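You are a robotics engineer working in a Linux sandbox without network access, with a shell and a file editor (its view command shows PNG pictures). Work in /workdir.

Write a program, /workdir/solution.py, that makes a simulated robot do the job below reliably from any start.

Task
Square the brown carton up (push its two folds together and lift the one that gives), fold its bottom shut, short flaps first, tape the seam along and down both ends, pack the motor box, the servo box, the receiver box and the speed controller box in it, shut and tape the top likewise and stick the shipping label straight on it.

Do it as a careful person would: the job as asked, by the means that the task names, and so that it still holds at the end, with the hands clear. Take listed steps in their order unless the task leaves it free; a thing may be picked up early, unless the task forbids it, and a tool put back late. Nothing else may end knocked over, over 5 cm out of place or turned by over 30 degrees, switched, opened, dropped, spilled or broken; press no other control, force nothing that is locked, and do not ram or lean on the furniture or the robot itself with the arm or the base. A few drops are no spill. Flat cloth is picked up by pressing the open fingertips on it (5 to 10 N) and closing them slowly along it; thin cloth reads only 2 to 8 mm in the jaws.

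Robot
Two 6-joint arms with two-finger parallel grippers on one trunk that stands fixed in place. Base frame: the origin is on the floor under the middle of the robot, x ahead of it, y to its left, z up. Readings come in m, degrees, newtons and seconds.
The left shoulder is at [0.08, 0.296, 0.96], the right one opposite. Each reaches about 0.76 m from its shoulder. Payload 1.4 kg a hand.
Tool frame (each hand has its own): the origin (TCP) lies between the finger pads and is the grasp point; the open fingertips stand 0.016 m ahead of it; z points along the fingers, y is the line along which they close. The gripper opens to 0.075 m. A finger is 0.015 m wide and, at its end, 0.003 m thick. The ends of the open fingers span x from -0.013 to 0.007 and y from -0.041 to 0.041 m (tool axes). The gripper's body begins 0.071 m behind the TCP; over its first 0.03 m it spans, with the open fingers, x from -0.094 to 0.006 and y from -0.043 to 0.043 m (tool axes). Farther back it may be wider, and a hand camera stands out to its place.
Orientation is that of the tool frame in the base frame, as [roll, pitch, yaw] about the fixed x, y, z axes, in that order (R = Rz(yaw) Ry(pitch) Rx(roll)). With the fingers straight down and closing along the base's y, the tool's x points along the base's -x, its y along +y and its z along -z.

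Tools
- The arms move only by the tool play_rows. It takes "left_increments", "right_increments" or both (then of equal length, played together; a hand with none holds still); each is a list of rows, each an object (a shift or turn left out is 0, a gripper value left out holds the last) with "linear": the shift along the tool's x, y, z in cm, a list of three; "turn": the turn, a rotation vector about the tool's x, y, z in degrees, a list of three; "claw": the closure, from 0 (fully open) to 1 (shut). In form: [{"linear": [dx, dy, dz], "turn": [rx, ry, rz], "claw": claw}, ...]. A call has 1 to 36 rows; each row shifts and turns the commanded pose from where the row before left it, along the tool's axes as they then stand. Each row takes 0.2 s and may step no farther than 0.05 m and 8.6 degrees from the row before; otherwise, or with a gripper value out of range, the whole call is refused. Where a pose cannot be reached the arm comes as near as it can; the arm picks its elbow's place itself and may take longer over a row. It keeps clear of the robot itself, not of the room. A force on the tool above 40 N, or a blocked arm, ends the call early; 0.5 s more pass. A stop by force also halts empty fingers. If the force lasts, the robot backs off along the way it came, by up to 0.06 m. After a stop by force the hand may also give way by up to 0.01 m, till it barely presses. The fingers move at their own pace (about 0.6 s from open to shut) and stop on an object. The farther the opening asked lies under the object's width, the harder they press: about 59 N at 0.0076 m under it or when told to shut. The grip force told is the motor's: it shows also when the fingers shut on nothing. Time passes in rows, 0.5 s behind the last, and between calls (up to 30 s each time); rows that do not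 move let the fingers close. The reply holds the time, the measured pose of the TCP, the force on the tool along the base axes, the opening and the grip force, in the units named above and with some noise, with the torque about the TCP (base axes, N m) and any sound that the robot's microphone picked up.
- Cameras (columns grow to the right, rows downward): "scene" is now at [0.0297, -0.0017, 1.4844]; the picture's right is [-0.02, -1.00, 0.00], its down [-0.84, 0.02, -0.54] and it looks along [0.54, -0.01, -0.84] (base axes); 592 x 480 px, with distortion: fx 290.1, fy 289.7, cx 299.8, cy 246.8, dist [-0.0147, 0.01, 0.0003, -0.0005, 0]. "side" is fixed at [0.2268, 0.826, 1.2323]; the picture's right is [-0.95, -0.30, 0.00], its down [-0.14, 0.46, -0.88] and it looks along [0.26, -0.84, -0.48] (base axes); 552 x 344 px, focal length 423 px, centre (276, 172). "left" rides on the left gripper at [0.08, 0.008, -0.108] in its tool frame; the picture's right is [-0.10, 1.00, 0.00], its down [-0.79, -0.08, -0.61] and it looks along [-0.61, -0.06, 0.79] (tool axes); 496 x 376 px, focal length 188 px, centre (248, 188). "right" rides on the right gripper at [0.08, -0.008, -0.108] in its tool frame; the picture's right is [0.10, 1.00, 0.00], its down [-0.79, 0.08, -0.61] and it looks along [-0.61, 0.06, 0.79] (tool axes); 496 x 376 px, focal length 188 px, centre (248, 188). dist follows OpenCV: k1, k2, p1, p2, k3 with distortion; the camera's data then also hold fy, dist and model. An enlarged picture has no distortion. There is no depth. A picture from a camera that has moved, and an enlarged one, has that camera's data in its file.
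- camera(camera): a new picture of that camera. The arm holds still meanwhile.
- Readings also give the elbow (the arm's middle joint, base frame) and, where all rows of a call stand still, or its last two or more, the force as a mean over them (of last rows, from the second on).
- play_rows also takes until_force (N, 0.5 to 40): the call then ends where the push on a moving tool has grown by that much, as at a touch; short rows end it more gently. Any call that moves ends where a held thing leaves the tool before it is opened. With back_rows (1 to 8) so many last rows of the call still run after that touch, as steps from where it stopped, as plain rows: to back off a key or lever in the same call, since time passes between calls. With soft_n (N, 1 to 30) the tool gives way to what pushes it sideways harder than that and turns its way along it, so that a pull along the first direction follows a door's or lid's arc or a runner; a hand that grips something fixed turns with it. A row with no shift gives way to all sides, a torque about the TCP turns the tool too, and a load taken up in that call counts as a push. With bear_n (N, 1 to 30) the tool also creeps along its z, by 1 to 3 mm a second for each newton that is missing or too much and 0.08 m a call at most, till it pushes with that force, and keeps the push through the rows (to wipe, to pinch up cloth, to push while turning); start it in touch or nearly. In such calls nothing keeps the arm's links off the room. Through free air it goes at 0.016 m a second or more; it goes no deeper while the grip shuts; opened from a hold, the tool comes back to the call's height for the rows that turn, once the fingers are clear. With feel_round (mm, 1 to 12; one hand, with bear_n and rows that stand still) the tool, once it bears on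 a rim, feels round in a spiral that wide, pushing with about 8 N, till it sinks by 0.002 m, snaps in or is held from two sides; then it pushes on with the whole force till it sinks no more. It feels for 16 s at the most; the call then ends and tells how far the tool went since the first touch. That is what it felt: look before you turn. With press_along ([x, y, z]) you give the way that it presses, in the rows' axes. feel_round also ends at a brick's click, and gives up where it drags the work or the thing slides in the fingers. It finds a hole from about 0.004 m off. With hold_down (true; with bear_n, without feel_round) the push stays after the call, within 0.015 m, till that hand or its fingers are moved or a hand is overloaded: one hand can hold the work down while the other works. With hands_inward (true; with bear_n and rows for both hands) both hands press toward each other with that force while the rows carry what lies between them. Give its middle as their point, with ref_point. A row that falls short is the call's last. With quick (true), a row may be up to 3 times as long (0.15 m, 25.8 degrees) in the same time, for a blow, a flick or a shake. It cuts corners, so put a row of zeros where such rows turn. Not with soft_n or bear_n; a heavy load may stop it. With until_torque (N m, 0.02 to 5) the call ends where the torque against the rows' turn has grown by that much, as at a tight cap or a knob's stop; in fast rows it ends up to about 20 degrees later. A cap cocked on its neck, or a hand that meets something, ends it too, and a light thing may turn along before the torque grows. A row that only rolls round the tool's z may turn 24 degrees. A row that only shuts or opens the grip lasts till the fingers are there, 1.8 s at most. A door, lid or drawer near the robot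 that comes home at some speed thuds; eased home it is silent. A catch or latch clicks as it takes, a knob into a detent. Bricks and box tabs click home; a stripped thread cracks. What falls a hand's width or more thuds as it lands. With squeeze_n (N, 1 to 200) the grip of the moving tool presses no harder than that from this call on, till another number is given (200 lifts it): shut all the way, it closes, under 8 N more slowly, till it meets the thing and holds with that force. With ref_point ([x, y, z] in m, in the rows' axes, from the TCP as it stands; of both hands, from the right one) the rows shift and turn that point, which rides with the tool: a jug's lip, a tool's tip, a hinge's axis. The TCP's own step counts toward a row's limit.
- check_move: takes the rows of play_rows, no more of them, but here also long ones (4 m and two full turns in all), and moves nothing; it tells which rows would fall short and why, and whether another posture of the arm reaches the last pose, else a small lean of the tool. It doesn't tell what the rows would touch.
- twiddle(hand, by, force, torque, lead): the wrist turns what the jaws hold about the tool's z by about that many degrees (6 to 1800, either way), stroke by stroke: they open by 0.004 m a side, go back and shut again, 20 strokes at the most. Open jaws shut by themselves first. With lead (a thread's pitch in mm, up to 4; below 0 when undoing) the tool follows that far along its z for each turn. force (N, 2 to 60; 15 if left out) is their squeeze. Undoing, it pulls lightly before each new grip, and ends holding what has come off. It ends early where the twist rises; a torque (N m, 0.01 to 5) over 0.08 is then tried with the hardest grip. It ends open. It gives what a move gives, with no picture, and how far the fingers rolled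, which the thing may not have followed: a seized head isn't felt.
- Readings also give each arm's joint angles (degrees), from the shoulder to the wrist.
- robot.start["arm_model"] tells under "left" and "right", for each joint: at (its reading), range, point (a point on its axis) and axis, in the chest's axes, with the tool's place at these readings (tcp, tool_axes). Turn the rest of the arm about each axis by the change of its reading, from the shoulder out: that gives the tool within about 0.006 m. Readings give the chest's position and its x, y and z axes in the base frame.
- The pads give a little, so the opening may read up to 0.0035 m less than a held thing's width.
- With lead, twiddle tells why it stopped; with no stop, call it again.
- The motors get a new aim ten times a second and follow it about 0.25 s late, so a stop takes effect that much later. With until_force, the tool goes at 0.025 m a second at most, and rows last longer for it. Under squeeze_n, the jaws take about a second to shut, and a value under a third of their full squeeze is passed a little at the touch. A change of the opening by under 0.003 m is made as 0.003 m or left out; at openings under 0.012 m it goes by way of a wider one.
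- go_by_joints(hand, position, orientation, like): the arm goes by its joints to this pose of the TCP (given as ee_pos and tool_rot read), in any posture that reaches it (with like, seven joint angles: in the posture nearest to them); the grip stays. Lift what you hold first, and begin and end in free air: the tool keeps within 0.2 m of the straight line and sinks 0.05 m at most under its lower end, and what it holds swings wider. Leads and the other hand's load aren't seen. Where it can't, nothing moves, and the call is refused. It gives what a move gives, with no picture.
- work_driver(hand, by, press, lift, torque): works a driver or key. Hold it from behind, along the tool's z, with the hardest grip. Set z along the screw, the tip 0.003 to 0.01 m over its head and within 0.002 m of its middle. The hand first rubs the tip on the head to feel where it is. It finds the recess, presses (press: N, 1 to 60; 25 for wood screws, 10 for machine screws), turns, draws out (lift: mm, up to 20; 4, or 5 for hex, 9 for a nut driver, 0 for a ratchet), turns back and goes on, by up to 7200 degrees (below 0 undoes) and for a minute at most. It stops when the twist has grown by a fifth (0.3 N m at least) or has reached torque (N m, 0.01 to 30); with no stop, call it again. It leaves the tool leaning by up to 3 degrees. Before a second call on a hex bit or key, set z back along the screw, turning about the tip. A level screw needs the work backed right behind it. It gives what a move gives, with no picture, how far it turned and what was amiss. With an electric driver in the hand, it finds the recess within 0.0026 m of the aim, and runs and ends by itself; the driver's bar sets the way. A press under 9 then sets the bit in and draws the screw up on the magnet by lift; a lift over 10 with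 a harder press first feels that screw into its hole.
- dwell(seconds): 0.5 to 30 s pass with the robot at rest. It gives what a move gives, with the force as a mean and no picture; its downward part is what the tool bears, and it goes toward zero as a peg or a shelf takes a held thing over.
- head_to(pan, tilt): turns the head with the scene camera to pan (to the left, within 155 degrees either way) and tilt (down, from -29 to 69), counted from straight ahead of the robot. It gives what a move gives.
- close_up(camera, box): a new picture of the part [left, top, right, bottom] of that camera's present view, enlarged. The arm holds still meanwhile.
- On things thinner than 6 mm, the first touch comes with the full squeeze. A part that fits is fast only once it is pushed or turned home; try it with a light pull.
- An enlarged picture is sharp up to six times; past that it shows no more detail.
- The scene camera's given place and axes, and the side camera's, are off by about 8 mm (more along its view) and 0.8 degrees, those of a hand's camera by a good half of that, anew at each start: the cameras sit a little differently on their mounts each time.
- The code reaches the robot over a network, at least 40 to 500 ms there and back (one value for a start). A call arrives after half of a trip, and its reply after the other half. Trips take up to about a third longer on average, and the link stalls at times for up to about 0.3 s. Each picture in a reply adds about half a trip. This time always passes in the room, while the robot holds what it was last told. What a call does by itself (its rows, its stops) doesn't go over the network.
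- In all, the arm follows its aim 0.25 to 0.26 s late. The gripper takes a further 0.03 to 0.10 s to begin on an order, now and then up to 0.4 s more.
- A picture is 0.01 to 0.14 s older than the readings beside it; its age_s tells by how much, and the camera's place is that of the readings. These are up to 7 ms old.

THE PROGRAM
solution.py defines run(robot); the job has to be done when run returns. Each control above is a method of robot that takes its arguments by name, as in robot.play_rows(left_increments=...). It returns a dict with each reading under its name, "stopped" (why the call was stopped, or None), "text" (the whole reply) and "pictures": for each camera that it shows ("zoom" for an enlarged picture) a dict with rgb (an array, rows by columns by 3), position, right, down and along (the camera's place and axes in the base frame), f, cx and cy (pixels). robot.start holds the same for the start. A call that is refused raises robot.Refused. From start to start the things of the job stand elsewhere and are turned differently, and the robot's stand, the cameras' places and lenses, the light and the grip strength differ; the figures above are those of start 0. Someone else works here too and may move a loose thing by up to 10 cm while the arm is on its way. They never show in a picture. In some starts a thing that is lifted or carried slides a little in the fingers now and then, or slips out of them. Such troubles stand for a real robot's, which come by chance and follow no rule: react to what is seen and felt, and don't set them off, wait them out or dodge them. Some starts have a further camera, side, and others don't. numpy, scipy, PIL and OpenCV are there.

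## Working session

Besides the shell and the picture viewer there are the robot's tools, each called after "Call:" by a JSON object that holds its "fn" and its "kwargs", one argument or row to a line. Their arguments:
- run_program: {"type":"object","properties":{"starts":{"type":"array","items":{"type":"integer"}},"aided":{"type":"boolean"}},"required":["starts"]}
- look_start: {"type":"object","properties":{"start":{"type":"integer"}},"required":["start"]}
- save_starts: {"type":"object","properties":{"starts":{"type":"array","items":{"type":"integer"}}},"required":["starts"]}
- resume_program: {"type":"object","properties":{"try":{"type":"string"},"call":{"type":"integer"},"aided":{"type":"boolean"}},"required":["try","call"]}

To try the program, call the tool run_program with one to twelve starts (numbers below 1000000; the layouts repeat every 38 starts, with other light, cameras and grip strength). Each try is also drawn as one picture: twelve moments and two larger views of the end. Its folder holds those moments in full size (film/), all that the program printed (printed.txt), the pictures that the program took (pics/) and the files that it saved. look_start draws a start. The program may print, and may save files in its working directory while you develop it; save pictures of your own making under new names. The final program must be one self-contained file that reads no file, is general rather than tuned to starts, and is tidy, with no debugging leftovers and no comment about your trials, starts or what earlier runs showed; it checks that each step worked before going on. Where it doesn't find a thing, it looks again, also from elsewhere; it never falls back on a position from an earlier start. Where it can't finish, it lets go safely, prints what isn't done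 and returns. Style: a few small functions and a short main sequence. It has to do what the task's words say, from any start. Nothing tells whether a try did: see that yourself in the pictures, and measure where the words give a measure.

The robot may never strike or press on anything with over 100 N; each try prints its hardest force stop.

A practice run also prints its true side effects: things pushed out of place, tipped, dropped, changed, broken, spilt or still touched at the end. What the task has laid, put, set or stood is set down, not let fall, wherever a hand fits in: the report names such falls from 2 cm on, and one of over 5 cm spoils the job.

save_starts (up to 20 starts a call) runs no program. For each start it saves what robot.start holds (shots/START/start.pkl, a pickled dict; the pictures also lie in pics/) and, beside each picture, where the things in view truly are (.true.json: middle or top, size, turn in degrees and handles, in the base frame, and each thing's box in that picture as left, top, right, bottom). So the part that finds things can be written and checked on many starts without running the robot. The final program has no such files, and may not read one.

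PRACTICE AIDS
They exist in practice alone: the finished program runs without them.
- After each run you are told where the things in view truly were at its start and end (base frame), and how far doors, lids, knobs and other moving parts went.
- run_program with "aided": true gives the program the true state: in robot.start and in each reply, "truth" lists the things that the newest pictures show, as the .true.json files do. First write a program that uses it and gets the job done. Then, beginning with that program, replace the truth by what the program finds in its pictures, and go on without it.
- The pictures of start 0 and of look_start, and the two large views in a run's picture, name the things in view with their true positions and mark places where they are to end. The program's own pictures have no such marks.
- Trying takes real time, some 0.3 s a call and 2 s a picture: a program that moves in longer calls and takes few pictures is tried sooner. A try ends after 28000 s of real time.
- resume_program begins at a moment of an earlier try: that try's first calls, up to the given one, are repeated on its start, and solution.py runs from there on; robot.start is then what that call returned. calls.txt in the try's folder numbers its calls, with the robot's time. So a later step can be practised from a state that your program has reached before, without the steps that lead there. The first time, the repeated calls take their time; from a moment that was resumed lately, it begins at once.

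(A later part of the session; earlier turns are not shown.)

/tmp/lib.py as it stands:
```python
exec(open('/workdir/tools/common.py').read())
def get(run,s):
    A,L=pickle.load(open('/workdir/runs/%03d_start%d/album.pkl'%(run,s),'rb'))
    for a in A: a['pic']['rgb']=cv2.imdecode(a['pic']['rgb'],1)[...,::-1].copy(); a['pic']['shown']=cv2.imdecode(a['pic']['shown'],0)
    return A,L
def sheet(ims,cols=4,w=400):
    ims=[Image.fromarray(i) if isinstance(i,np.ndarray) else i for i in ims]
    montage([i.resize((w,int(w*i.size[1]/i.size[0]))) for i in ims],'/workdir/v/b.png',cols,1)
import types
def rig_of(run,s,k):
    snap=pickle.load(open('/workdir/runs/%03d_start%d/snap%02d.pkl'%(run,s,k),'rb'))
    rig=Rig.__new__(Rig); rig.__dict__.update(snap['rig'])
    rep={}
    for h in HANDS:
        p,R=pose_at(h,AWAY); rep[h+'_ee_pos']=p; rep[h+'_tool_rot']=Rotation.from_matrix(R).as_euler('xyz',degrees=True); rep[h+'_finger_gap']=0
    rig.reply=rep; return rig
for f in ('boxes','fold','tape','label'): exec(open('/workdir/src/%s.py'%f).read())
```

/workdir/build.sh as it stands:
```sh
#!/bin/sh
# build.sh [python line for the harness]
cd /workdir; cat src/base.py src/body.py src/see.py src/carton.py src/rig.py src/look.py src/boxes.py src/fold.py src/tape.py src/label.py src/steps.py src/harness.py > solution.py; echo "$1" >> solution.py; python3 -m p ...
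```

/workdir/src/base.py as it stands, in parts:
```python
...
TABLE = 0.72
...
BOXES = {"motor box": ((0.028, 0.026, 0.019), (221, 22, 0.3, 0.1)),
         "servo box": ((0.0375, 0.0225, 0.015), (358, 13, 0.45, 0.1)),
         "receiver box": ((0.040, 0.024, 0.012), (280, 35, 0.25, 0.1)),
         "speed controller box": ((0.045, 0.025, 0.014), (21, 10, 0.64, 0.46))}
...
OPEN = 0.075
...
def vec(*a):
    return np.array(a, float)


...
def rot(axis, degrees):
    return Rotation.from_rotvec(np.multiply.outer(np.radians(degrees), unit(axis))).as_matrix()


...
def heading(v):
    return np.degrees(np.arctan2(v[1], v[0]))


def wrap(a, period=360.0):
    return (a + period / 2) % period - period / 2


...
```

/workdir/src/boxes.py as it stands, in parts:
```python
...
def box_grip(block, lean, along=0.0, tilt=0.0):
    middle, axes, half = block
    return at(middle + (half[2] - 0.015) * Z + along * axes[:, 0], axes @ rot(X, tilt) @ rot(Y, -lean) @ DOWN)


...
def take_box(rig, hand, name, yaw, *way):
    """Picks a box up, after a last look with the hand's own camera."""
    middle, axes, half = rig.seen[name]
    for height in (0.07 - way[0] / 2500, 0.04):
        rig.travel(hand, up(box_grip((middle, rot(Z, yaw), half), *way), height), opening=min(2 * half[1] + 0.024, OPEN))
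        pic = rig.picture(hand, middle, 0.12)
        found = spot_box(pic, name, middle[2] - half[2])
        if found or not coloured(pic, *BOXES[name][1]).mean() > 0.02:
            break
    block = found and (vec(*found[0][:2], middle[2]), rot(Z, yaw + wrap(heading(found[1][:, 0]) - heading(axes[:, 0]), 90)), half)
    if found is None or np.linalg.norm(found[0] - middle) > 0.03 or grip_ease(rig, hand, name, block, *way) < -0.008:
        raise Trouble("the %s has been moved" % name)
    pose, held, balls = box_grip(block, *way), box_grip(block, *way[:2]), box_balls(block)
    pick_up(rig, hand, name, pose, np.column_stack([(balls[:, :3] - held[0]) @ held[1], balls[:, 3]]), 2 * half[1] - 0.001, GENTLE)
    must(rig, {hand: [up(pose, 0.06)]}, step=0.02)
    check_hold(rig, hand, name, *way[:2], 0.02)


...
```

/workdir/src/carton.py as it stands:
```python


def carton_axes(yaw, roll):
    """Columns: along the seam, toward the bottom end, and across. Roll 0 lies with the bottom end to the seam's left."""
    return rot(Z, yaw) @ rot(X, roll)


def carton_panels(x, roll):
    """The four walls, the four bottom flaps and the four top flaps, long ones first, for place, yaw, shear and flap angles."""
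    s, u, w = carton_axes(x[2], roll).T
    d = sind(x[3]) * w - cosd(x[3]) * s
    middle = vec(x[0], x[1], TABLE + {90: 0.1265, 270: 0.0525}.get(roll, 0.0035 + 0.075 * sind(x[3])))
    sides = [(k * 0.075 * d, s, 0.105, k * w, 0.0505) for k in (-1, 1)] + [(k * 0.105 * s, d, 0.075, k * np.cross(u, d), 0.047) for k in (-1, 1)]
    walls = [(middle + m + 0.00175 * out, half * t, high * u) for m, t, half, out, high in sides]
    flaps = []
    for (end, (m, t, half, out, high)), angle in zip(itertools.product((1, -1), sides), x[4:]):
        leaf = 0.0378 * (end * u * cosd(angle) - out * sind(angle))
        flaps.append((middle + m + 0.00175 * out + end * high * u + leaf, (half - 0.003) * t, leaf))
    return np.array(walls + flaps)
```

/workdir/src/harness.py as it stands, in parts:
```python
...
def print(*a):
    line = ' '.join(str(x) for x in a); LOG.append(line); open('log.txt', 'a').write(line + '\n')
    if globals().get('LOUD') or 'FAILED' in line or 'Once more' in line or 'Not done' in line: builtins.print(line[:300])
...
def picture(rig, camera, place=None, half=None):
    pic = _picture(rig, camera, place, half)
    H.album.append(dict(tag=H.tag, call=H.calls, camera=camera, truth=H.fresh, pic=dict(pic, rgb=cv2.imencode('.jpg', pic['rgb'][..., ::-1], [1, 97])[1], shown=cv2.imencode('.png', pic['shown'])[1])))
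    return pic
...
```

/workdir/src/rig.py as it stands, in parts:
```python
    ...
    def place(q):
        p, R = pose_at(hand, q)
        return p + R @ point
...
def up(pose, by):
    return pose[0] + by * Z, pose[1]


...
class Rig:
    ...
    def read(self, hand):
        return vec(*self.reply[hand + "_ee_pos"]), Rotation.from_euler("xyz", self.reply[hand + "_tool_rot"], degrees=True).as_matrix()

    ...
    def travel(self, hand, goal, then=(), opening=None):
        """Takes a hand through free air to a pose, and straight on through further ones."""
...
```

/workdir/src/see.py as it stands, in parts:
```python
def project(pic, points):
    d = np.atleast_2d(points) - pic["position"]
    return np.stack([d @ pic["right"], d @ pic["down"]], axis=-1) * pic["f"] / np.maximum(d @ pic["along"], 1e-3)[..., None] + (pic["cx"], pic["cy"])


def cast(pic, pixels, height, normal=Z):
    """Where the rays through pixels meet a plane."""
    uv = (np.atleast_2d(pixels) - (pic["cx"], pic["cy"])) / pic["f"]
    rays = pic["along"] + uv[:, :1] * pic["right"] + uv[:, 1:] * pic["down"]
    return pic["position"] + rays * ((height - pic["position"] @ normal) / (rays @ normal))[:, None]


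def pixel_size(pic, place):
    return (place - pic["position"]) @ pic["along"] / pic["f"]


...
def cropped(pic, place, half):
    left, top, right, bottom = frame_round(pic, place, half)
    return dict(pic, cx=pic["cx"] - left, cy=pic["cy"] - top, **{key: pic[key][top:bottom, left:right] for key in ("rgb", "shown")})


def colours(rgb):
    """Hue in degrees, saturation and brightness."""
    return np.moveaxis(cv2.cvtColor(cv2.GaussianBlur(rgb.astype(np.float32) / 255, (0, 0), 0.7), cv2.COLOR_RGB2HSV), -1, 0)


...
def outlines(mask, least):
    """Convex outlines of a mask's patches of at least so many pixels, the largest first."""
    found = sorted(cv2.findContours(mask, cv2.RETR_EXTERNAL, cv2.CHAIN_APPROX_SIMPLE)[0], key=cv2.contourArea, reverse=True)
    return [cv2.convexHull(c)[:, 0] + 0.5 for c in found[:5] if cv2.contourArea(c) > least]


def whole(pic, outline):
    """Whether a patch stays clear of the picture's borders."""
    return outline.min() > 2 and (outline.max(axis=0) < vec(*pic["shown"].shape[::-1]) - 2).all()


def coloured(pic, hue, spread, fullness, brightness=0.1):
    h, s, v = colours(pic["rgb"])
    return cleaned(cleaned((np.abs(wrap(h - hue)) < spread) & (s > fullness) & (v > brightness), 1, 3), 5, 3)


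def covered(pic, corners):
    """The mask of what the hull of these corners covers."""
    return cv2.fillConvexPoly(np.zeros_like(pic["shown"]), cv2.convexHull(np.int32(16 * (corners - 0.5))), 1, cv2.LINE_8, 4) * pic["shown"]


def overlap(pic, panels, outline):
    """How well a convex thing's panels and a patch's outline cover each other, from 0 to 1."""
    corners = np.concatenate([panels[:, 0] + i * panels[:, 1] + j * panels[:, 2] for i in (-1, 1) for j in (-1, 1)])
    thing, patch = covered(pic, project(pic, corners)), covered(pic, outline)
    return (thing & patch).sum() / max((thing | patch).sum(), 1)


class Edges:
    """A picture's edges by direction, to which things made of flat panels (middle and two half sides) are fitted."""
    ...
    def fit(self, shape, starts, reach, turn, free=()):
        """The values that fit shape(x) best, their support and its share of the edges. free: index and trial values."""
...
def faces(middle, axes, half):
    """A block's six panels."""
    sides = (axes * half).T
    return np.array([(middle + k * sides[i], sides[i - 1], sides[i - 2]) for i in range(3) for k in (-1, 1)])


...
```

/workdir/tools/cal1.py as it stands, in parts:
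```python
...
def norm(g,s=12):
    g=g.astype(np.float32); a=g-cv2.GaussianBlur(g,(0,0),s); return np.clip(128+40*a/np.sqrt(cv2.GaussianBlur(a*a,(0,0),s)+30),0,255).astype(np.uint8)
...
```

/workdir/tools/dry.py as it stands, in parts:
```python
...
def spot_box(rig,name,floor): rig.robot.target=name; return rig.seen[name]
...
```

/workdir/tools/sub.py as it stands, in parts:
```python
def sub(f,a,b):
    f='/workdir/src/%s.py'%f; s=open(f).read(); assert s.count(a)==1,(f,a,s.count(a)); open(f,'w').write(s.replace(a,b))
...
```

```bash
cd /workdir; cat src/see.py
```

```text
def project(pic, points):
    d = np.atleast_2d(points) - pic["position"]
    return np.stack([d @ pic["right"], d @ pic["down"]], axis=-1) * pic["f"] / np.maximum(d @ pic["along"], 1e-3)[..., None] + (pic["cx"], pic["cy"])


def cast(pic, pixels, height, normal=Z):
    """Where the rays through pixels meet a plane."""
    uv = (np.atleast_2d(pixels) - (pic["cx"], pic["cy"])) / pic["f"]
    rays = pic["along"] + uv[:, :1] * pic["right"] + uv[:, 1:] * pic["down"]
    return pic["position"] + rays * ((height - pic["position"] @ normal) / (rays @ normal))[:, None]


def pixel_size(pic, place):
    return (place - pic["position"]) @ pic["along"] / pic["f"]


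def frame_round(pic, place, half):
    """The part of a picture (left, top, right, bottom) that shows this much to each side of a place."""
    size, middle = vec(*pic["rgb"].shape[1::-1]), project(pic, place)[0]
    reach = half / pixel_size(pic, place) * vec(1, 0.85)
    return np.r_[np.clip(middle - reach, 0, size - 16), np.clip(middle + reach, 16, size)].astype(int)


def cropped(pic, place, half):
    left, top, right, bottom = frame_round(pic, place, half)
    return dict(pic, cx=pic["cx"] - left, cy=pic["cy"] - top, **{key: pic[key][top:bottom, left:right] for key in ("rgb", "shown")})


def colours(rgb):
    """Hue in degrees, saturation and brightness."""
    return np.moveaxis(cv2.cvtColor(cv2.GaussianBlur(rgb.astype(np.float32) / 255, (0, 0), 0.7), cv2.COLOR_RGB2HSV), -1, 0)


def cleaned(mask, close, cut):
    mask = cv2.morphologyEx(mask.astype(np.uint8), cv2.MORPH_CLOSE, cv2.getStructuringElement(cv2.MORPH_ELLIPSE, (int(close) | 1,) * 2))
    return cv2.morphologyEx(mask, cv2.MORPH_OPEN, cv2.getStructuringElement(cv2.MORPH_ELLIPSE, (int(cut) | 1,) * 2))


def outlines(mask, least):
    """Convex outlines of a mask's patches of at least so many pixels, the largest first."""
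    found = sorted(cv2.findContours(mask, cv2.RETR_EXTERNAL, cv2.CHAIN_APPROX_SIMPLE)[0], key=cv2.contourArea, reverse=True)
    return [cv2.convexHull(c)[:, 0] + 0.5 for c in found[:5] if cv2.contourArea(c) > least]


def whole(pic, outline):
    """Whether a patch stays clear of the picture's borders."""
    return outline.min() > 2 and (outline.max(axis=0) < vec(*pic["shown"].shape[::-1]) - 2).all()


def coloured(pic, hue, spread, fullness, brightness=0.1):
    h, s, v = colours(pic["rgb"])
    return cleaned(cleaned((np.abs(wrap(h - hue)) < spread) & (s > fullness) & (v > brightness), 1, 3), 5, 3)


def covered(pic, corners):
    """The mask of what the hull of these corners covers."""
    return cv2.fillConvexPoly(np.zeros_like(pic["shown"]), cv2.convexHull(np.int32(16 * (corners - 0.5))), 1, cv2.LINE_8, 4) * pic["shown"]


def overlap(pic, panels, outline):
    """How well a convex thing's panels and a patch's outline cover each other, from 0 to 1."""
    corners = np.concatenate([panels[:, 0] + i * panels[:, 1] + j * panels[:, 2] for i in (-1, 1) for j in (-1, 1)])
    thing, patch = covered(pic, project(pic, corners)), covered(pic, outline)
    return (thing & patch).sum() / max((thing | patch).sum(), 1)


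class Edges:
    """A picture's edges by direction, to which things made of flat panels (middle and two half sides) are fitted."""

    def __init__(self, pic, place):
        self.pic, mm = pic, 0.001 / pixel_size(pic, place)

        def blurred(image, width):
            return cv2.GaussianBlur(image, (0, 0), max(width * mm, 0.6))
        logs = np.log(blurred(pic["rgb"].astype(np.float32), 0.9) + 15) @ np.float32([(0, 0, 1.5), (1, -2, -1.5), (0, 2, 0)])
        down, right = np.gradient((logs - blurred(logs, 4)) * np.float32(mm), axis=(0, 1))
        a, b = (down * down - right * right).sum(axis=2), (2 * down * right).sum(axis=2)
        scale = cv2.dilate(np.hypot(a, b), np.ones((int(5 * mm) | 1,) * 2)) + FAINT ** 2
        lines = [np.float32(np.maximum(a * cosd(2 * t) - b * sind(2 * t), 0) / scale) for t in range(0, 180, 15)]
        shown = cv2.erode(pic["shown"], np.ones((3, 3)))
        self.maps = [np.array([(np.hypot(1, width) * (blurred(m, width) - blurred(m, 9)) - UNSEEN) * shown for m in lines], np.float32) for width in (3.2, 1.7, 0.8)]

    def samples(self, panels, step=0.01):
        """Points on the panels' visible edges, and the piece of edge that each stands for."""
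        middles, u, v = np.moveaxis(panels, 1, 0)
        starts, sides = np.concatenate([middles - u - v, middles - u + v] + [middles - u - v, middles + u - v]), 2 * np.concatenate([u, u, v, v])
        counts = np.ceil(np.linalg.norm(sides, axis=1) / step - 1e-6).astype(int)
        pieces = np.repeat(sides / counts[:, None], counts, axis=0)
        points = np.repeat(starts, counts, axis=0) + pieces * np.concatenate([np.arange(n) + 0.5 for n in counts])[:, None]
        normals, rays = np.cross(u, v), self.pic["position"] - points
        rays /= np.linalg.norm(rays, axis=1)[:, None]
        depth = ((middles * normals).sum(axis=1) - points @ normals.T) / (rays @ normals.T + 1e-12)
        inside = [np.abs(points @ w.T + depth * (rays @ w.T) - (middles * w).sum(axis=1)) < (w * w).sum(axis=1) for w in (u, v)]
        seen = ~((depth > 0.0015) & inside[0] & inside[1]).any(axis=1)
        return points[seen], pieces[seen]

    def strokes(self, points, pieces, level):
        """The direction class and the length in the picture of each piece, shared among pieces that cover each other."""
        uv, size = project(self.pic, points), pixel_size(self.pic, points.mean(axis=0))
        run = (project(self.pic, points + pieces) - uv) @ (1, 1j) + 1e-6
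        pairs = cKDTree(uv).query_pairs(np.abs(run).max(), output_type="ndarray")
        i, j = np.vstack([pairs, pairs[:, ::-1]]).T
        apart = (uv[i] - uv[j]) @ (1, 1j) * np.abs(run[j]) / run[j]
        cover = np.exp(-(apart.imag * size / (0.005, 0.0035, 0.003)[level]) ** 2) * np.maximum(1 - np.abs(apart.real / run[j]), 0) * np.cos(np.angle(run[i] / run[j])) ** 16
        return np.rint(np.angle(run, deg=True) / 15).astype(int) % 12, np.abs(run) * size / (1 + np.bincount(i, cover, len(run)))

    def support(self, points, pieces, level, shifts):
        """The length of edge that the picture bears out, less what it does not, for each shift."""
        way, lengths = self.strokes(points, pieces, level)
        u, v = np.moveaxis(project(self.pic, points + shifts[:, None]).astype(int), -1, 0)
        maps = self.maps[level]
        inside = (u >= 0) & (u < maps.shape[2]) & (v >= 0) & (v < maps.shape[1])
        return (maps[way, v * inside, u * inside] * inside) @ lengths

    def slide(self, shape, x, reach, step, yaws, level):
        """Poses near x (place, yaw, further values) with their support, the best first."""
        line = np.arange(-int(reach / step), int(reach / step) + 1) * step
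        shifts = np.stack(np.meshgrid(line, line, 0), axis=-1).reshape(-1, 3)
        found = []
        for yaw in yaws:
            turned = np.r_[x[:2], x[2] + yaw, x[3:]]
            scores = self.support(*self.samples(shape(turned), (0.02, 0.01, 0.006)[level]), level, shifts)
            found.append((scores.max(), np.r_[x[:2] + shifts[scores.argmax(), :2], turned[2:]]))
        return sorted(found, key=lambda f: -f[0])

    def fit(self, shape, starts, reach, turn, free=()):
        """The values that fit shape(x) best, their support and its share of the edges. free: index and trial values."""
        grain = np.degrees(0.014 / np.linalg.norm(np.ptp(self.samples(shape(starts[0]))[0], axis=0)))
        found = []
        for _, x in [best for x in starts for best in self.slide(shape, x, reach, 0.005, np.arange(-turn, turn + grain, grain), 0)[:3 - (len(starts) > 1)]]:
            for level, step in ((1, 0.0025), (1, 0.0015), (2, 0.0007)):
                for index, values in free:
                    trials = [np.r_[x[:index], value, x[index + 1:]] for value in values if step > 0.002 or abs(value - x[index]) < 13]
                    x = max((self.slide(shape, trial, 3.1 * step, step, [0], level)[0] for trial in trials), key=lambda f: f[0])[1]
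                score, x = self.slide(shape, x, 3.1 * step, step, np.linspace(-1, 1, 7) * grain * step / 0.0025, level)[0]
            found.append((score, x))
        score, x = max(found, key=lambda f: f[0])
        return x, score, score / self.strokes(*self.samples(shape(x)), 2)[1].sum()


def faces(middle, axes, half):
    """A block's six panels."""
    sides = (axes * half).T
    return np.array([(middle + k * sides[i], sides[i - 1], sides[i - 2]) for i in range(3) for k in (-1, 1)])


def spot_table(pic):
    """The table's front, right and left edges, and the block that the leaning instruction card takes up."""
    xs, ys = np.arange(0.14, 0.95, 0.004), np.arange(-0.7, 0.85, 0.004)
    uv = project(pic, np.stack(np.meshgrid(xs, ys, TABLE, indexing="ij"), axis=-1)[:, :, 0]).astype(np.float32) - 0.5
    h, s, v = colours(cv2.remap(pic["rgb"], uv, None, cv2.INTER_LINEAR))
    wood = (np.abs(h - 38) < 18) & (s > 0.22)
    light = np.median(v[wood & (v > 0.3)])
    wood = cleaned(wood & (v > 0.55 * light), 3, 9)
    front = np.median(xs[wood[:, np.abs(ys - 0.1) < 0.4].argmax(axis=0)])
    rows = wood[(xs > front + 0.02) & (xs < front + 0.25)]
    right, left = np.percentile(ys[rows.argmax(axis=1)], 40), np.percentile(ys[::-1][rows[:, ::-1].argmax(axis=1)], 60)
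    paper = cleaned((s < 0.2) & (v > 0.75 * light) & (xs > front + 0.3)[:, None] & (ys > right), 3, 5)
    for outline in outlines(paper, 1500)[:1]:
        hull = np.column_stack([xs[0] + 0.004 * outline[:, 1], ys[0] + 0.004 * outline[:, 0], 0 * outline[:, 0]])
        hull = hull[np.argsort(hull[:, 1])]
        yaw = min(np.arange(-25, 26.0), key=lambda t: -(hull - hull.mean(axis=0)).dot(rot(Z, t)[:, 0]).min())
        axes = rot(Z, yaw)
        local = hull @ axes
        foot = local[local[:, 0] < local[:, 0].min() + 0.03]
        middle = axes @ vec(foot[:, 0].min() + 0.075, (foot[:, 1].min() + foot[:, 1].max()) / 2, TABLE + 0.12)
        return (front, right, left), (middle, axes @ rot(Y, 31), vec(0.012, np.ptp(foot[:, 1]) / 2 + 0.01, 0.15))


def spot_box(pic, name, floor=TABLE):
    """A box as a block, its x axis along the longer level side, whichever face it lies on."""
    half, colour = BOXES[name]
    _, s, v = colours(pic["rgb"])
    found = [(0.06, None)]
    for outline in outlines(coloured(pic, *colour), 60):
        patch = covered(pic, outline) > 0
        printed = (patch & (s < 0.35) & (v > 0.45)).sum() > 0.02 * patch.sum()
        middle = cast(pic, (outline.min(axis=0) + outline.max(axis=0)) / 2, floor + half[2])[0]
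        if not (printed and whole(pic, outline) and 0.0012 < cv2.contourArea(np.float32(outline)) * pixel_size(pic, middle) ** 2 < 0.011):
            continue
        edges = Edges(cropped(pic, middle, 0.09), middle)
        for order, doubt in (((0, 1, 2), 1), ((0, 2, 1), 0.7), ((1, 2, 0), 0.7)):
            sizes = vec(*half)[list(order)]

            def block(x):
                return vec(x[0], x[1], floor + sizes[2]), rot(Z, x[2]), sizes
            x, _, share = edges.fit(lambda x: faces(*block(x)), [vec(*middle[:2], 0)], 0.016, 90)
            found.append((doubt * share * overlap(pic, faces(*block(x)), outline), block(x)))
    return max(found, key=lambda f: f[0])[1]


def spot_slide(pic, name, block):
    """How far along its length a held box lies from a block, if it lies that way at all."""
    (middle, axes, half), pic = block, dict(pic, shown=np.ones_like(pic["shown"]))
    fits = [(overlap(pic, faces(middle + by * axes[:, 0], axes, half), outline), by)
            for outline in outlines(coloured(pic, *BOXES[name][1]), 200) for by in np.arange(-0.06, 0.061, 0.002)]
    return max(fits + [(0.5, None)], key=lambda f: f[0])[1]


def spot_label(pic, height=FEEDER_TOP):
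    """The label's middle and its axes, x along its length and away from the robot."""
    _, s, v = colours(pic["rgb"])
    paper = (s < 0.2) & (v > 0.6 * np.percentile(v * (s < 0.2), 99.7))
    mm = 0.001 / np.clip(pixel_size(pic, cast(pic, vec(*v.shape[::-1]) / 2, height)[0]), 0.0002, 0.003)

    def sheet(x):
        return np.array([(vec(x[0], x[1], height), *(rot(Z, x[2]) * LABEL).T[:2])])
    for outline in outlines(cleaned(paper, 7 * mm, 14 * mm), 3000 * mm * mm):
        rim = cast(pic, outline, height)
        if whole(pic, outline) and 0.006 < cv2.contourArea(np.float32(rim[:, :2])) < 0.011:
            middle = (rim.min(axis=0) + rim.max(axis=0)) / 2
            x = Edges(cropped(pic, middle, 0.11), middle).fit(sheet, [vec(*middle[:2], 0)], 0.016, 90)[0]
            place, axes = sheet(x)[0, 0], rot(Z, wrap(x[2], 180))
            beside = covered(pic, project(pic, place + CUBE * (0.035, 0.05, 0) @ axes.T)) > covered(pic, project(pic, place + CUBE * (0.06, 0.043, 0) @ axes.T))
            if overlap(pic, sheet(x), outline) > 0.75 and paper[beside].sum() < 0.15 * beside.sum():
                return place, axes


def spot_gun(pic):
    """The roller's place and the axes of the tape gun as it lies on its side, from its red hub and handle."""
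    red = coloured(pic, 0, 13, 0.4)
    for outline in outlines(red, 100):
        rim = np.float32(cast(pic, outline, TABLE + 0.058)[:, :2] * 1000)
        hub, radius = cv2.minEnclosingCircle(rim)
        hub = vec(hub[0] / 1000, hub[1] / 1000, TABLE + 0.029)
        spokes = cast(pic, np.argwhere(red)[:, ::-1] + 0.5, hub[2]) - hub
        handle = spokes[np.abs(np.linalg.norm(spokes, axis=1) - 0.15) < 0.022]
        if abs(radius - 35) < 4 and cv2.contourArea(rim) > 2.7 * radius ** 2 and len(handle) * pixel_size(pic, hub) ** 2 > 0.0005:
            axes = rot(Z, heading(-np.median(handle, axis=0)) - 10.8)
            return hub - axes @ HUB_PLACE, axes


def spot_handle(pic, gun):
    """The tape gun's pose from the outline of its red handle in a close picture, if that lies about where it is expected."""
    offset, half = GUN_BLOCKS[1]
    middle = gun[0] + gun[1] @ offset

    def moved(x):
        return middle + vec(x[0], x[1], 0) / 400, gun[1] @ rot(Z, x[2])

    def misfit(x, patch):
        place, axes = moved(x)
        bar = cv2.convexHull(np.float32(project(pic, place + (CUBE * half) @ axes.T)))
        common = cv2.intersectConvexConvex(bar, patch)[0]
        return -common / (cv2.contourArea(bar) + cv2.contourArea(patch) - common)
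    for outline in outlines(coloured(pic, 0, 9, 0.4), 300):
        fits = [minimize(misfit, start, (np.float32(outline),), "Nelder-Mead", options={"initial_simplex": start + 2 * np.eye(4, 3)})
                for start in 5.0 * CUBE[::2] * (1, 1, 0)]
        best = min(fits, key=lambda fit: fit.fun)
        if best.fun < -0.75 and np.abs(best.x).max() < 14:
            place, axes = moved(best.x)
            return place - axes @ offset, axes


def spot_fingertips(pic, pose, gap, reach):
    """The pixels of the two fingertips, dark against the table, within this many millimetres of where the pose has them."""
    rgb = cv2.GaussianBlur(pic["rgb"], (0, 0), 0.8).astype(np.float32)
    dark = np.clip((200 - 3 * rgb.max(axis=2) + 2 * rgb.min(axis=2)) / 80, 0, 1)
    mm = 0.001 / pixel_size(pic, pose[0])
    r, n, slack = int(20 * mm), int(reach * mm), int(2.5 * mm)
    tips, scores = [], []
    for side in (-1, 1):
        uv = project(pic, pose[0] + ((FINGER + gap / 2 * Y) * (1, side, 1)) @ pose[1].T)
        tip = uv[:4].mean(axis=0)
        shape = cv2.fillConvexPoly(np.zeros((2 * r + 1,) * 2, np.uint8), cv2.convexHull(np.int32(16 * (uv - tip + r))), 255, cv2.LINE_AA, 4)
        near = np.exp(-(np.hypot(*np.mgrid[-r:r + 1, -r:r + 1]) / 0.7 / np.linalg.norm(uv[4:].mean(axis=0) - tip)) ** 4)
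        rim = np.float32((shape - cv2.GaussianBlur(np.float32(shape), (0, 0), 1.5 * mm)) * near)
        rim /= np.where(rim > 0, rim[rim > 0].sum(), -rim[rim < 0].sum())
        scores.append(cv2.matchTemplate(cv2.getRectSubPix(dark, (2 * (r + n) + 1,) * 2, tuple(tip - 0.5)), rim, cv2.TM_CCORR))
        tips.append(tip)
    grid = np.stack(np.meshgrid(*[np.arange(-n, n + 1)] * 2), axis=-1)
    both = grid.reshape(-1, 2)[sum(cv2.dilate(score, np.ones((2 * slack + 1,) * 2)) for score in scores).argmax()]
    scores = [score * (np.abs(grid - both).max(axis=-1) <= slack) for score in scores]
    if min(score.max() for score in scores) > 0.45:
        return np.array([tip + np.average(grid, (0, 1), np.maximum(score - 0.93 * score.max(), 0)) for tip, score in zip(tips, scores)])
```

```bash
cd /workdir; cat > /tmp/a.py <<'E'
exec(open('/tmp/lib.py').read())
A,L=get(112,11)
ims=[]
for a in A:
    if 199<=a['call']<=215:
        print(a['call'],a['camera'],a['pic']['position'].round(3), spot_box(a['pic'],'speed controller box') and spot_box(a['pic'],'speed controller box')[0]); ims.append(a['pic']['rgb'])
sheet(ims[-6:],3,500)
for c,t,m in L['moves']:
    if 199<=c<=215: print(c,{h:(v[0][0].round(3),v[1][0].round(3), v[0][1][:,2].round(2)) for h,v in m.items()})
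E
python3 /tmp/a.py
```

```text
199 scene [0.044 0.013 1.497] [ 0.6105 -0.1206  0.734 ]
202 right [ 0.602 -0.262  0.805] None
203 right [ 0.602 -0.262  0.805] None
205 right [ 0.602 -0.264  0.795] None
206 right [ 0.601 -0.264  0.795] None
209 scene [0.044 0.013 1.497] None
210 scene [0.044 0.013 1.497] None
211 scene [0.044 0.013 1.497] None
212 scene [0.044 0.013 1.497] [ 0.6108 -0.1206  0.734 ]
213 scene [0.044 0.013 1.497] None
214 scene [0.044 0.013 1.497] None
215 scene [0.044 0.013 1.497] None
201 {'right': (array([ 0.609, -0.132,  0.793]), array([ 0.612, -0.134,  0.793]), array([ 0.08,  0.76, -0.64]))}
204 {'right': (array([ 0.609, -0.132,  0.783]), array([ 0.611, -0.136,  0.783]), array([ 0.08,  0.76, -0.64]))}
208 {'right': (array([ 0.081, -0.545,  1.019]), array([ 0.082, -0.545,  1.02 ]), array([ 0.01, -0.09, -1.  ]))}
```

View /workdir/v/b.png

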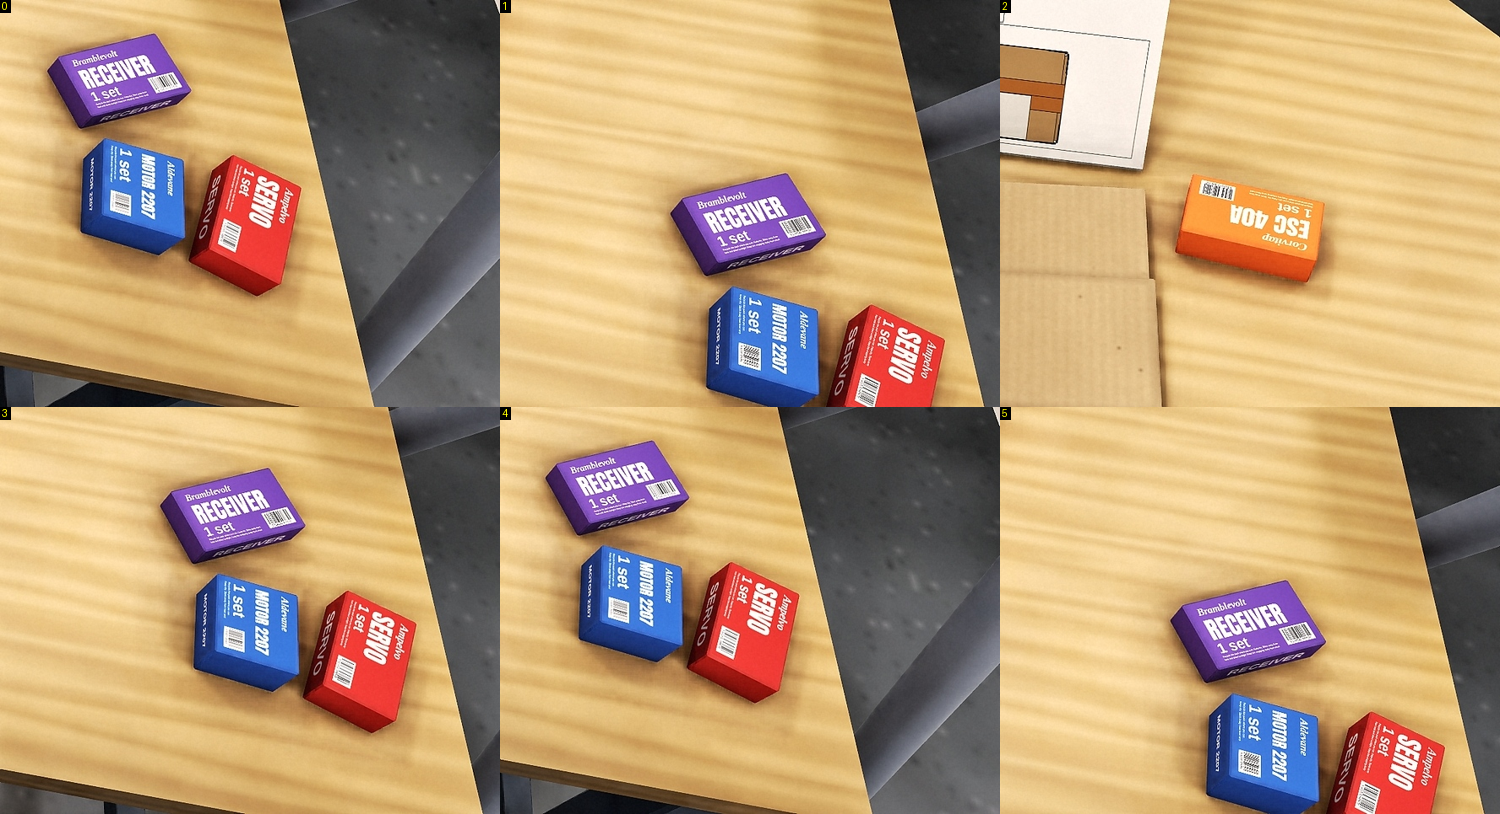

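```bash
cd /workdir; cat > /tmp/a.py <<'E'
exec(open('/tmp/lib.py').read())
A,L=get(112,11)
ims=[]
for a in A:
    if 202<=a['call']<=206:
        p=a['pic']; m=coloured(p,*BOXES['speed controller box'][1])
        print(a['call'],p['rgb'].shape,m.mean(),[ (whole(p,o), o.min(0),o.max(0)) for o in outlines(m,60)]); ims.append(p['rgb']); ims.append(np.repeat(m[...,None]*255,3,2).astype(np.uint8))
sheet(ims,4,380)
E
python3 /tmp/a.py
```

```text
202 (376, 496, 3) 0.04274086307481126 [(False, array([204.5,   0.5]), array([303.5, 133.5]))]
203 (376, 496, 3) 0.11459763212079616 [(False, array([171.5,   0.5]), array([325.5, 214.5])), (True, array([172.5, 250.5]), array([193.5, 275.5]))]
205 (376, 496, 3) 0.041073266986959504 [(True, array([200.5,  21.5]), array([298.5, 144.5]))]
206 (376, 496, 3) 0.09674202127659574 [(True, array([170.5,  32.5]), array([318.5, 219.5])), (True, array([177.5, 249.5]), array([195.5, 270.5]))]
```

View /workdir/v/b.png

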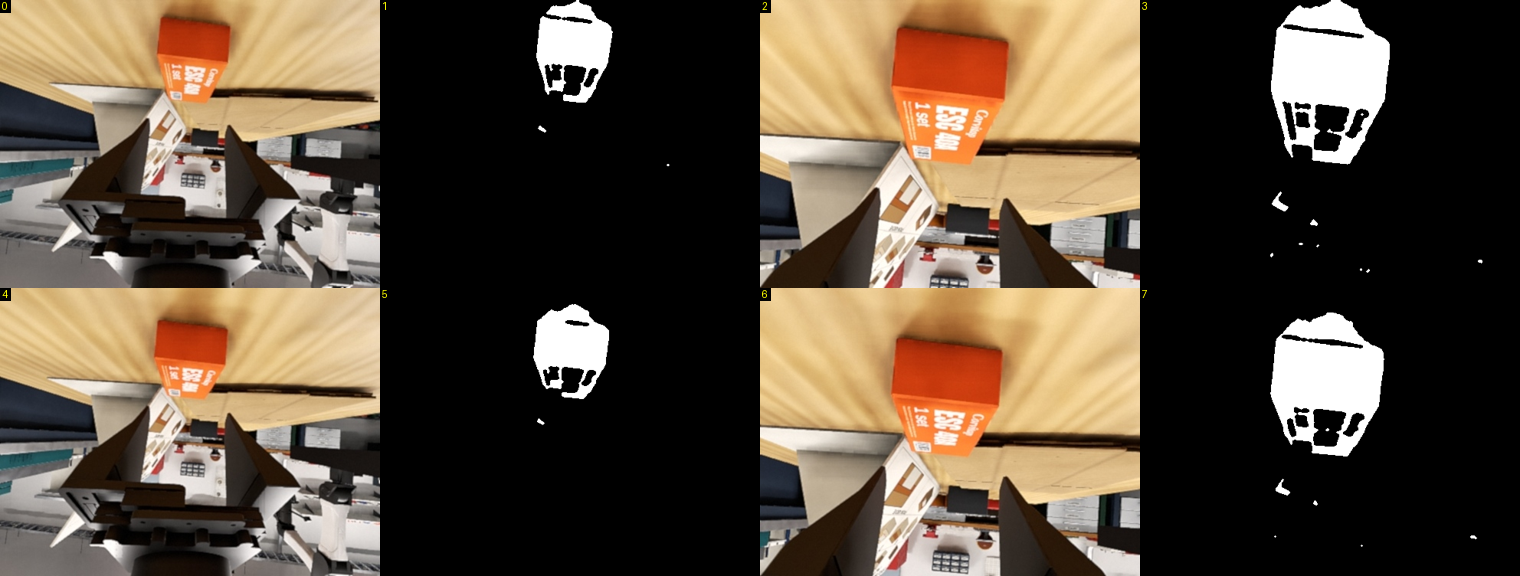

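```bash
cd /workdir; cat > /tmp/a.py <<'E'
exec(open('/tmp/lib.py').read())
A,L=get(112,11)
name='speed controller box'
blk=spot_box([a for a in A if a['call']==199][0]['pic'],name)
for a in A:
    if a['call'] in (203,206):
        pic=a['pic']; half, colour = BOXES[name]; floor=TABLE
        _, s, v = colours(pic["rgb"])
        for outline in outlines(coloured(pic, *colour), 60)[:1]:
            patch = covered(pic, outline) > 0
            print('printed',(patch & (s < 0.35) & (v > 0.45)).sum() / patch.sum())
            middle = cast(pic, (outline.min(axis=0) + outline.max(axis=0)) / 2, floor + half[2])[0]
            print(middle, cv2.contourArea(np.float32(outline)) * pixel_size(pic, middle) ** 2, 'overlap w/ head', overlap(pic,faces(*blk),outline), a['truth'].get(name,{}).get('centre'))
            for mid in (middle, blk[0]):
              edges = Edges(cropped(pic, mid, 0.09), mid); sizes=vec(*half)
              def block(x):
                return vec(x[0], x[1], floor + sizes[2]), rot(Z, x[2]), sizes
              x, _, share = edges.fit(lambda x: faces(*block(x)), [vec(*mid[:2], 0)], 0.016, 90)
              print(x,share,overlap(pic, faces(*block(x)), outline))
E
python3 /tmp/a.py
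```

```text
printed 0.09338668277215763
[ 0.6097 -0.1617  0.734 ] 0.00314620650659383 overlap w/ head 0.6386600210219374 [0.616, -0.122, 0.734]
[ 0.6079 -0.156  83.3153] 0.09098042169984018 0.6672785440813972
[  0.6115  -0.1264 -95.3127] 0.15095075313430828 0.7664899476728174
printed 0.08112181975974056
[ 0.6103 -0.1652  0.734 ] 0.0027626664773900745 overlap w/ head 0.6124456367109702 [0.616, -0.122, 0.734]
[ 0.6085 -0.1617 84.7187] 0.06195882301419461 0.5189223547819284
[ 0.6163 -0.1274 83.8165] 0.09030959193771802 0.7504854770069826
```

```bash
cd /workdir; cat > /tmp/e.py <<'E'
exec(open('/workdir/tools/sub.py').read())
sub('see','def spot_box(pic, name, floor=TABLE):','def spot_box(pic, name, floor=TABLE, guesses=()):')
sub('see','if not (printed and whole(pic, outline) and 0.0012','if not (printed and (guesses or whole(pic, outline)) and 0.0012')
sub('see','''        edges = Edges(cropped(pic, middle, 0.09), middle)
        for order''','''        edges = Edges(cropped(pic, middle, 0.09), middle)
        for order''')
sub('see','[vec(*middle[:2], 0)], 0.016, 90)\n            found.append','[vec(*place[:2], 0) for place in (middle, *guesses)], 0.016, 90)\n            found.append')
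sub('boxes','''    for height in (0.07 - way[0] / 2500, 0.04):
        rig.travel(hand, up(box_grip((middle, rot(Z, yaw), half), *way), height), opening=min(2 * half[1] + 0.024, OPEN))
        pic = rig.picture(hand, middle, 0.12)
        found = spot_box(pic, name, middle[2] - half[2])
        if found or not coloured(pic, *BOXES[name][1]).mean() > 0.02:
            break
''','''    rig.travel(hand, up(box_grip((middle, rot(Z, yaw), half), *way), 0.07 - way[0] / 2000), opening=min(2 * half[1] + 0.024, OPEN))
    found = spot_box(rig.picture(hand, middle, 0.12), name, middle[2] - half[2], [middle])
''')
E
cat tools/sub.py; python3 /tmp/e.py
cat > /tmp/a.py <<'E'
exec(open('/tmp/lib.py').read())
import glob
for run,s in ((112,11),(110,11),(110,0),(110,2),(110,6),(110,7),(110,14),(109,1),(109,3),(109,5)):
    A,L=get(run,s); out=[]
    for i,a in enumerate(A):
        if a['camera']!='scene' and a['tag'] in('clear_table','pack') and a['pic']['f']>200:
            # nearest box to the picture's axis
            best=None
            for name in BOXES:
                t=a['truth'].get(name)
                if t:
                    uv=project(a['pic'],vec(*t['centre']))[0]; d=np.linalg.norm(uv-vec(*a['pic']['rgb'].shape[1::-1])/2)
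                    if best is None or d<best[0]: best=(d,name,t)
            if best is None: continue
            _,name,t=best; c=vec(*t['centre'])
            r=[spot_box(a['pic'],name,TABLE,g) for g in ((),[c+(0.004,-0.003,0)])]
            out.append('%s %s'%(name[:3],' / '.join('None' if f is None else '%d,%d,%d'%(*(1000*(f[0]-c))[:2].round(),round(wrap(heading(f[1][:,0])-t['yaw'],90))) for f in r)))
    print(run,s,' | '.join(out[:9]))
E
python3 /tmp/a.py
```

```text
def sub(f,a,b):
    f='/workdir/src/%s.py'%f; s=open(f).read(); assert s.count(a)==1,(f,a,s.count(a)); open(f,'w').write(s.replace(a,b))
def redef(f,name,new):
    import re
    f='/workdir/src/%s.py'%f; s=open(f).read()
    m=re.search(r'^def %s\(.*?(?=^\n\n(?:def|class|#|[A-Z]) ?|\Z)'%name,s,re.S|re.M); assert m,name
    s=s[:m.start()]+(new.strip('\n')+'\n' if new else '')+s[m.end()+(0 if new else 2):]; open(f,'w').write(s)
def add(f,new):
    open('/workdir/src/%s.py'%f,'a').write('\n\n'+new.strip('\n')+'\n')
112 11 mot 1,-1,0 / 1,-1,0 | ser -1,1,0 / -1,1,0 | rec 2,3,0 / 1,4,0 | spe None / -4,-5,-1 | spe None / 1,-6,0 | spe None / -4,-4,0 | spe None / -4,-4,-1 | spe None / -4,-4,-1 | spe None / -4,-4,0
110 11 mot 0,-1,1 / 0,-1,1 | ser -1,1,0 / -1,1,0 | rec 0,-5,-1 / 0,-6,0 | spe None / 0,-3,1 | spe None / 1,-4,0 | spe None / 0,-2,0 | spe None / 0,-4,1 | spe None / 1,-4,-1 | spe None / 1,-4,-1
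110 0 mot -4,3,0 / -4,3,-1 | ser 0,-1,1 / 1,-1,1 | rec None / None | spe -2,-2,0 / -2,-2,0 | spe -1,3,0 / -1,3,0 | spe -3,4,0 / -3,4,0 | ser 0,-4,-1 / 0,-3,0 | ser 0,-2,0 / -1,-3,-1 | spe -1,3,0 / -1,3,0
110 2 mot -3,-4,-1 / -3,-4,-1 | ser -2,0,0 / -2,0,0 | spe -3,0,-1 / -3,0,-1 | rec None / None | spe -2,2,-2 / -1,1,0 | spe -2,-1,0 / -2,-1,0 | spe -2,-1,0 / -3,-1,0 | ser 0,0,0 / 0,0,0 | spe -1,-1,-1 / -1,-1,0
110 6 mot 0,-3,0 / 1,-3,0 | rec -1,-6,0 / -1,-6,1 | spe 1,-1,1 / 1,-2,0 | mot None / None | spe 1,-1,0 / 1,-1,0 | spe 1,-1,1 / 1,-1,1 | spe -5,-2,1 / -4,-2,0 | spe -4,-2,1 / -4,-2,1 | ser 3,-3,1 / 3,-3,1
110 7 rec -1,-1,0 / -1,-1,0 | spe -2,-4,1 / -2,-4,1 | mot None / None | spe -4,-3,0 / -4,-3,1 | spe -4,2,0 / -4,1,2 | spe -4,2,0 / -4,1,0 | ser -2,-6,0 / -2,-6,0 | spe -3,0,1 / -3,0,0 | spe -3,0,1 / -4,0,0
110 14 mot 2,5,1 / 2,5,1 | ser 2,-1,-1 / 2,-1,-1 | rec -9,2,1 / -9,2,1 | spe 1,2,1 / 1,2,1 | ser None / None | spe 0,0,1 / 0,0,0 | spe -4,3,1 / -4,3,1 | spe -5,4,1 / -5,4,0 | ser 1,1,-1 / 1,1,-1
109 1 mot 0,1,1 / 0,1,1 | ser -2,-5,4 / -2,-5,3 | spe -1,-2,0 / -1,-2,0 | rec None / None | spe 1,1,-1 / 2,1,1 | spe -1,4,1 / 0,3,0 | spe -2,4,1 / -2,4,0 | ser -1,0,0 / -1,0,0 | ser 0,1,1 / 0,1,0
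109 3 mot 4,2,0 / 4,2,1 | ser 3,1,1 / 3,0,0 | rec None / None | spe 2,0,0 / 4,-3,0 | spe -1,1,-1 / 0,1,0 | spe -1,1,0 / -1,1,0 | ser -2,-6,2 / -2,-6,2 | spe 0,-1,-1 / 0,-1,0 | ser -6,-2,2 / -6,-2,2
109 5 mot -2,-5,-1 / -2,-5,-1 | ser 2,-1,-1 / 2,-1,-1 | rec 2,1,0 / 2,1,-1 | spe -11,-4,1 / -1,-2,0 | mot None / None | spe 1,-2,0 / -1,-2,0 | spe -4,-1,-1 / -4,-1,-1 | spe -5,0,0 / -5,0,0 | ser 2,-7,0 / 2,-7,0
```

```bash
cd /workdir; ./build.sh "RESUME=(110,13,5); LAST=6; LOUD=1"
```

```text
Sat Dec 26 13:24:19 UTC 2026
```

Call:
{"fn": "resume_program", "kwargs": {
  "try": "110_start13",
  "call": 191,
  "aided": true
}}

```text
start 13: the program ran to its end; ended at 1232 s after 115 calls; force stops 0; side effects: none; picture: runs/113_start13/film.png
truly, at the start (base frame, m): brown carton middle [0.443, 0.134, 0.722], turned -88.0 degrees; motor box middle [0.613, -0.344, 0.739], turned 100.0 degrees; brown carton inside top [0.398, 0.132, 0.798], turned -88.0 degrees; servo box middle [0.315, -0.319, 0.735], turned -142.0 degrees; receiver box middle [0.466, -0.326, 0.732], turned -60.0 degrees; speed controller box middle [0.459, -0.215, 0.734], turned 32.0 degrees; shipping label middle [0.563, 0.313, 0.795], turned -94.0 degrees; brown carton right bottom flap middle [0.365, -0.049, 0.724], turned to -0.0 degrees (shut 90.0, open 0.0); brown carton back bottom flap middle [0.36, -0.019, 0.731], turned to 0.0 degrees (shut 90.0, open 0.0); brown carton right wall middle [0.45, -0.046, 0.724], turned to 2.0 degrees (shut 90.0, open 0.0); brown carton back wall middle [0.449, -0.016, 0.731], turned to 178.0 degrees (shut 90.0, open 0.0); brown carton right top flap middle [0.535, -0.043, 0.724], turned to -0.0 degrees (shut 90.0, open 0.0);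 brown carton back top flap middle [0.537, -0.012, 0.731], turned to 0.0 degrees (shut 90.0, open 0.0); brown carton front bottom flap middle [0.354, 0.131, 0.722], turned to 0.0 degrees (shut 90.0, open 0.0); brown carton left bottom flap middle [0.357, 0.161, 0.728], turned to 0.0 degrees (shut 90.0, open 0.0); red tape gun middle [0.514, 0.502, 0.749], turned 13.0 degrees
truly, at the end (base frame, m): brown carton middle [0.345, -0.044, 0.846], turned -9.0 degrees; motor box middle [0.613, -0.344, 0.739], turned 100.0 degrees; brown carton inside top [0.357, 0.032, 0.891], turned -9.0 degrees; servo box middle [0.315, -0.319, 0.735], turned -142.0 degrees; receiver box middle [0.466, -0.326, 0.732], turned -60.0 degrees; speed controller box middle [0.377, -0.372, 0.734], turned 17.0 degrees; shipping label middle [0.563, 0.313, 0.795], turned -94.0 degrees; hexacopter third motor middle [0.462, -0.769, 1.048], turned to -0.0 degrees (shut 0.0, open 360.0)
truly, parts that move: brown carton right bottom flap turns from 90 (shut) to 0 (open) degrees: -0 at the start, -0 to -0 on the way, 0 at the end; brown carton back bottom flap turns from 90 (shut) to 0 (open) degrees: 0 at the start, 0 to 0 on the way, 0 at the end; brown carton right wall turns from 90 (shut) to 0 (open) degrees: 2 at the start, 2 to 80.2 on the way, 65.7 at the end; brown carton back wall turns from 90 (shut) to 0 (open) degrees: 178 at the start, 99.8 to 178 on the way, 114.3 at the end; brown carton right top flap turns from 90 (shut) to 0 (open) degrees: -0 at the start, -0 to -0 on the way, -0 at the end; brown carton back top flap turns from 90 (shut) to 0 (open) degrees: 0 at the start, -1.2 to 0 on the way, -0.5 at the end; brown carton front bottom flap turns from 90 (shut) to 0 (open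) degrees: 0 at the start, 0 to 1.3 on the way, 1.2 at the end; brown carton left bottom flap turns from 90 (shut) to 0 (open) degrees: 0 at the start, 0 to 0 on the way, -0 at the end
90 387 20 171 66 |  s0.09 err 0 0 1 0 ?
   #288 carton r90 387 20 171 66 |  s0.10 err 0 0 1 0 ?
Once more, since the right hand cannot reach [ 0.53 -0.01  0.9 ].
   #289 carton r90 387 20 171 66 |  s0.10 err 0 0 1 0 ?
Once more, since the carton does not come to its place.
   #290 carton r90 387 20 170 66 |  s0.10 err 0 0 1 -1 ?
Once more, since the right hand cannot reach [ 0.53 -0.01  0.9 ].
   #291 carton r90 387 20 171 66 |  s0.10 err 0 0 1 0 ?
Once more, since the right hand cannot reach [ 0.53 -0.01  0.9 ].
   #292 carton r90 387 20 170 66 |  s0.09 err 0 0 1 -1 ?
Once more, since the right hand cannot reach [ 0.53 -0.01  0.9 ].
   #293 carton r90 387 20 171 66 |  s0.10 err 0 0 1 0 ?
Once more, since the right hand cannot reach [ 0.53 -0.01  0.9 ].
   #294 carton r90 387 20 171 66 |  s0.09 err 0 0 1 0 ?
Once more, since the carton does not come to its place.
   #295 carton r90 386 20 171 66 |  s0.10 err 0 -1 1 0 ?
Once more, since the right hand cannot reach [ 0.53 -0.01  0.9 ].
   #296 carton r90 386 20 171 66 |  s0.09 err 0 -1 1 0 ?
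   #297 carton r90 386 20 171 66 |  s0.10 err 0 -1 1 0 ?
Once more, since the right hand cannot reach [ 0.53 -0.01  0.9 ].
   #298 carton r90 386 20 171 66 |  s0.09 err 0 -1 1 0 ?
Once more, since the right hand cannot reach [ 0.53 -0.01  0.9 ].
   #299 carton r90 386 20 171 66 |  s0.09 err 0 -1 1 0 ?
Once more, since the right hand cannot reach [ 0.53 -0.01  0.9 ].
   #300 carton r90 386 20 171 66 |  s0.09 err 0 -1 1 0 ?
Once more, since the carton does not come to its place.
   #301 carton r90 386 20 171 66 |  s0.09 err 0 -1 1 0 ?
Once more, since the right hand cannot reach [ 0.53 -0.01  0.9 ].
   #302 carton r90 386 20 171 66 |  s0.09 err 0 -1 1 0 ?
Once more, since the right hand cannot reach [ 0.53 -0.01  0.9 ].
   #303 carton r90 386 20 171 66 |  s0.09 err 0 -1 1 0 ?
Once more, since the right hand cannot reach [ 0.53 -0.01  0.9 ].
   #304 carton r90 386 20 171 66 |  s0.09 err 0 -1 1 0 ?
Once more, since the right hand cannot reach [ 0.53 -0.01  0.9 ].
   #305 carton r90 386 20 171 66 |  s0.09 err 0 -1 1 0 ?
Once more, since the carton does not come to its place.
Once more, since the carton does not stay square.
   #306 carton r90 386 20 171 66 | 0 3 s0.09 err 0 -1 1 0 ?
FAILED in fold_short_flaps call 306 File "solution.py", line 2014, in run | File "solution.py", line 1402, in fold_short_flaps | File "solution.py", line 950, in persist | raise Trouble(what) | <run_path>.Trouble: the short flaps do not stay down
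```

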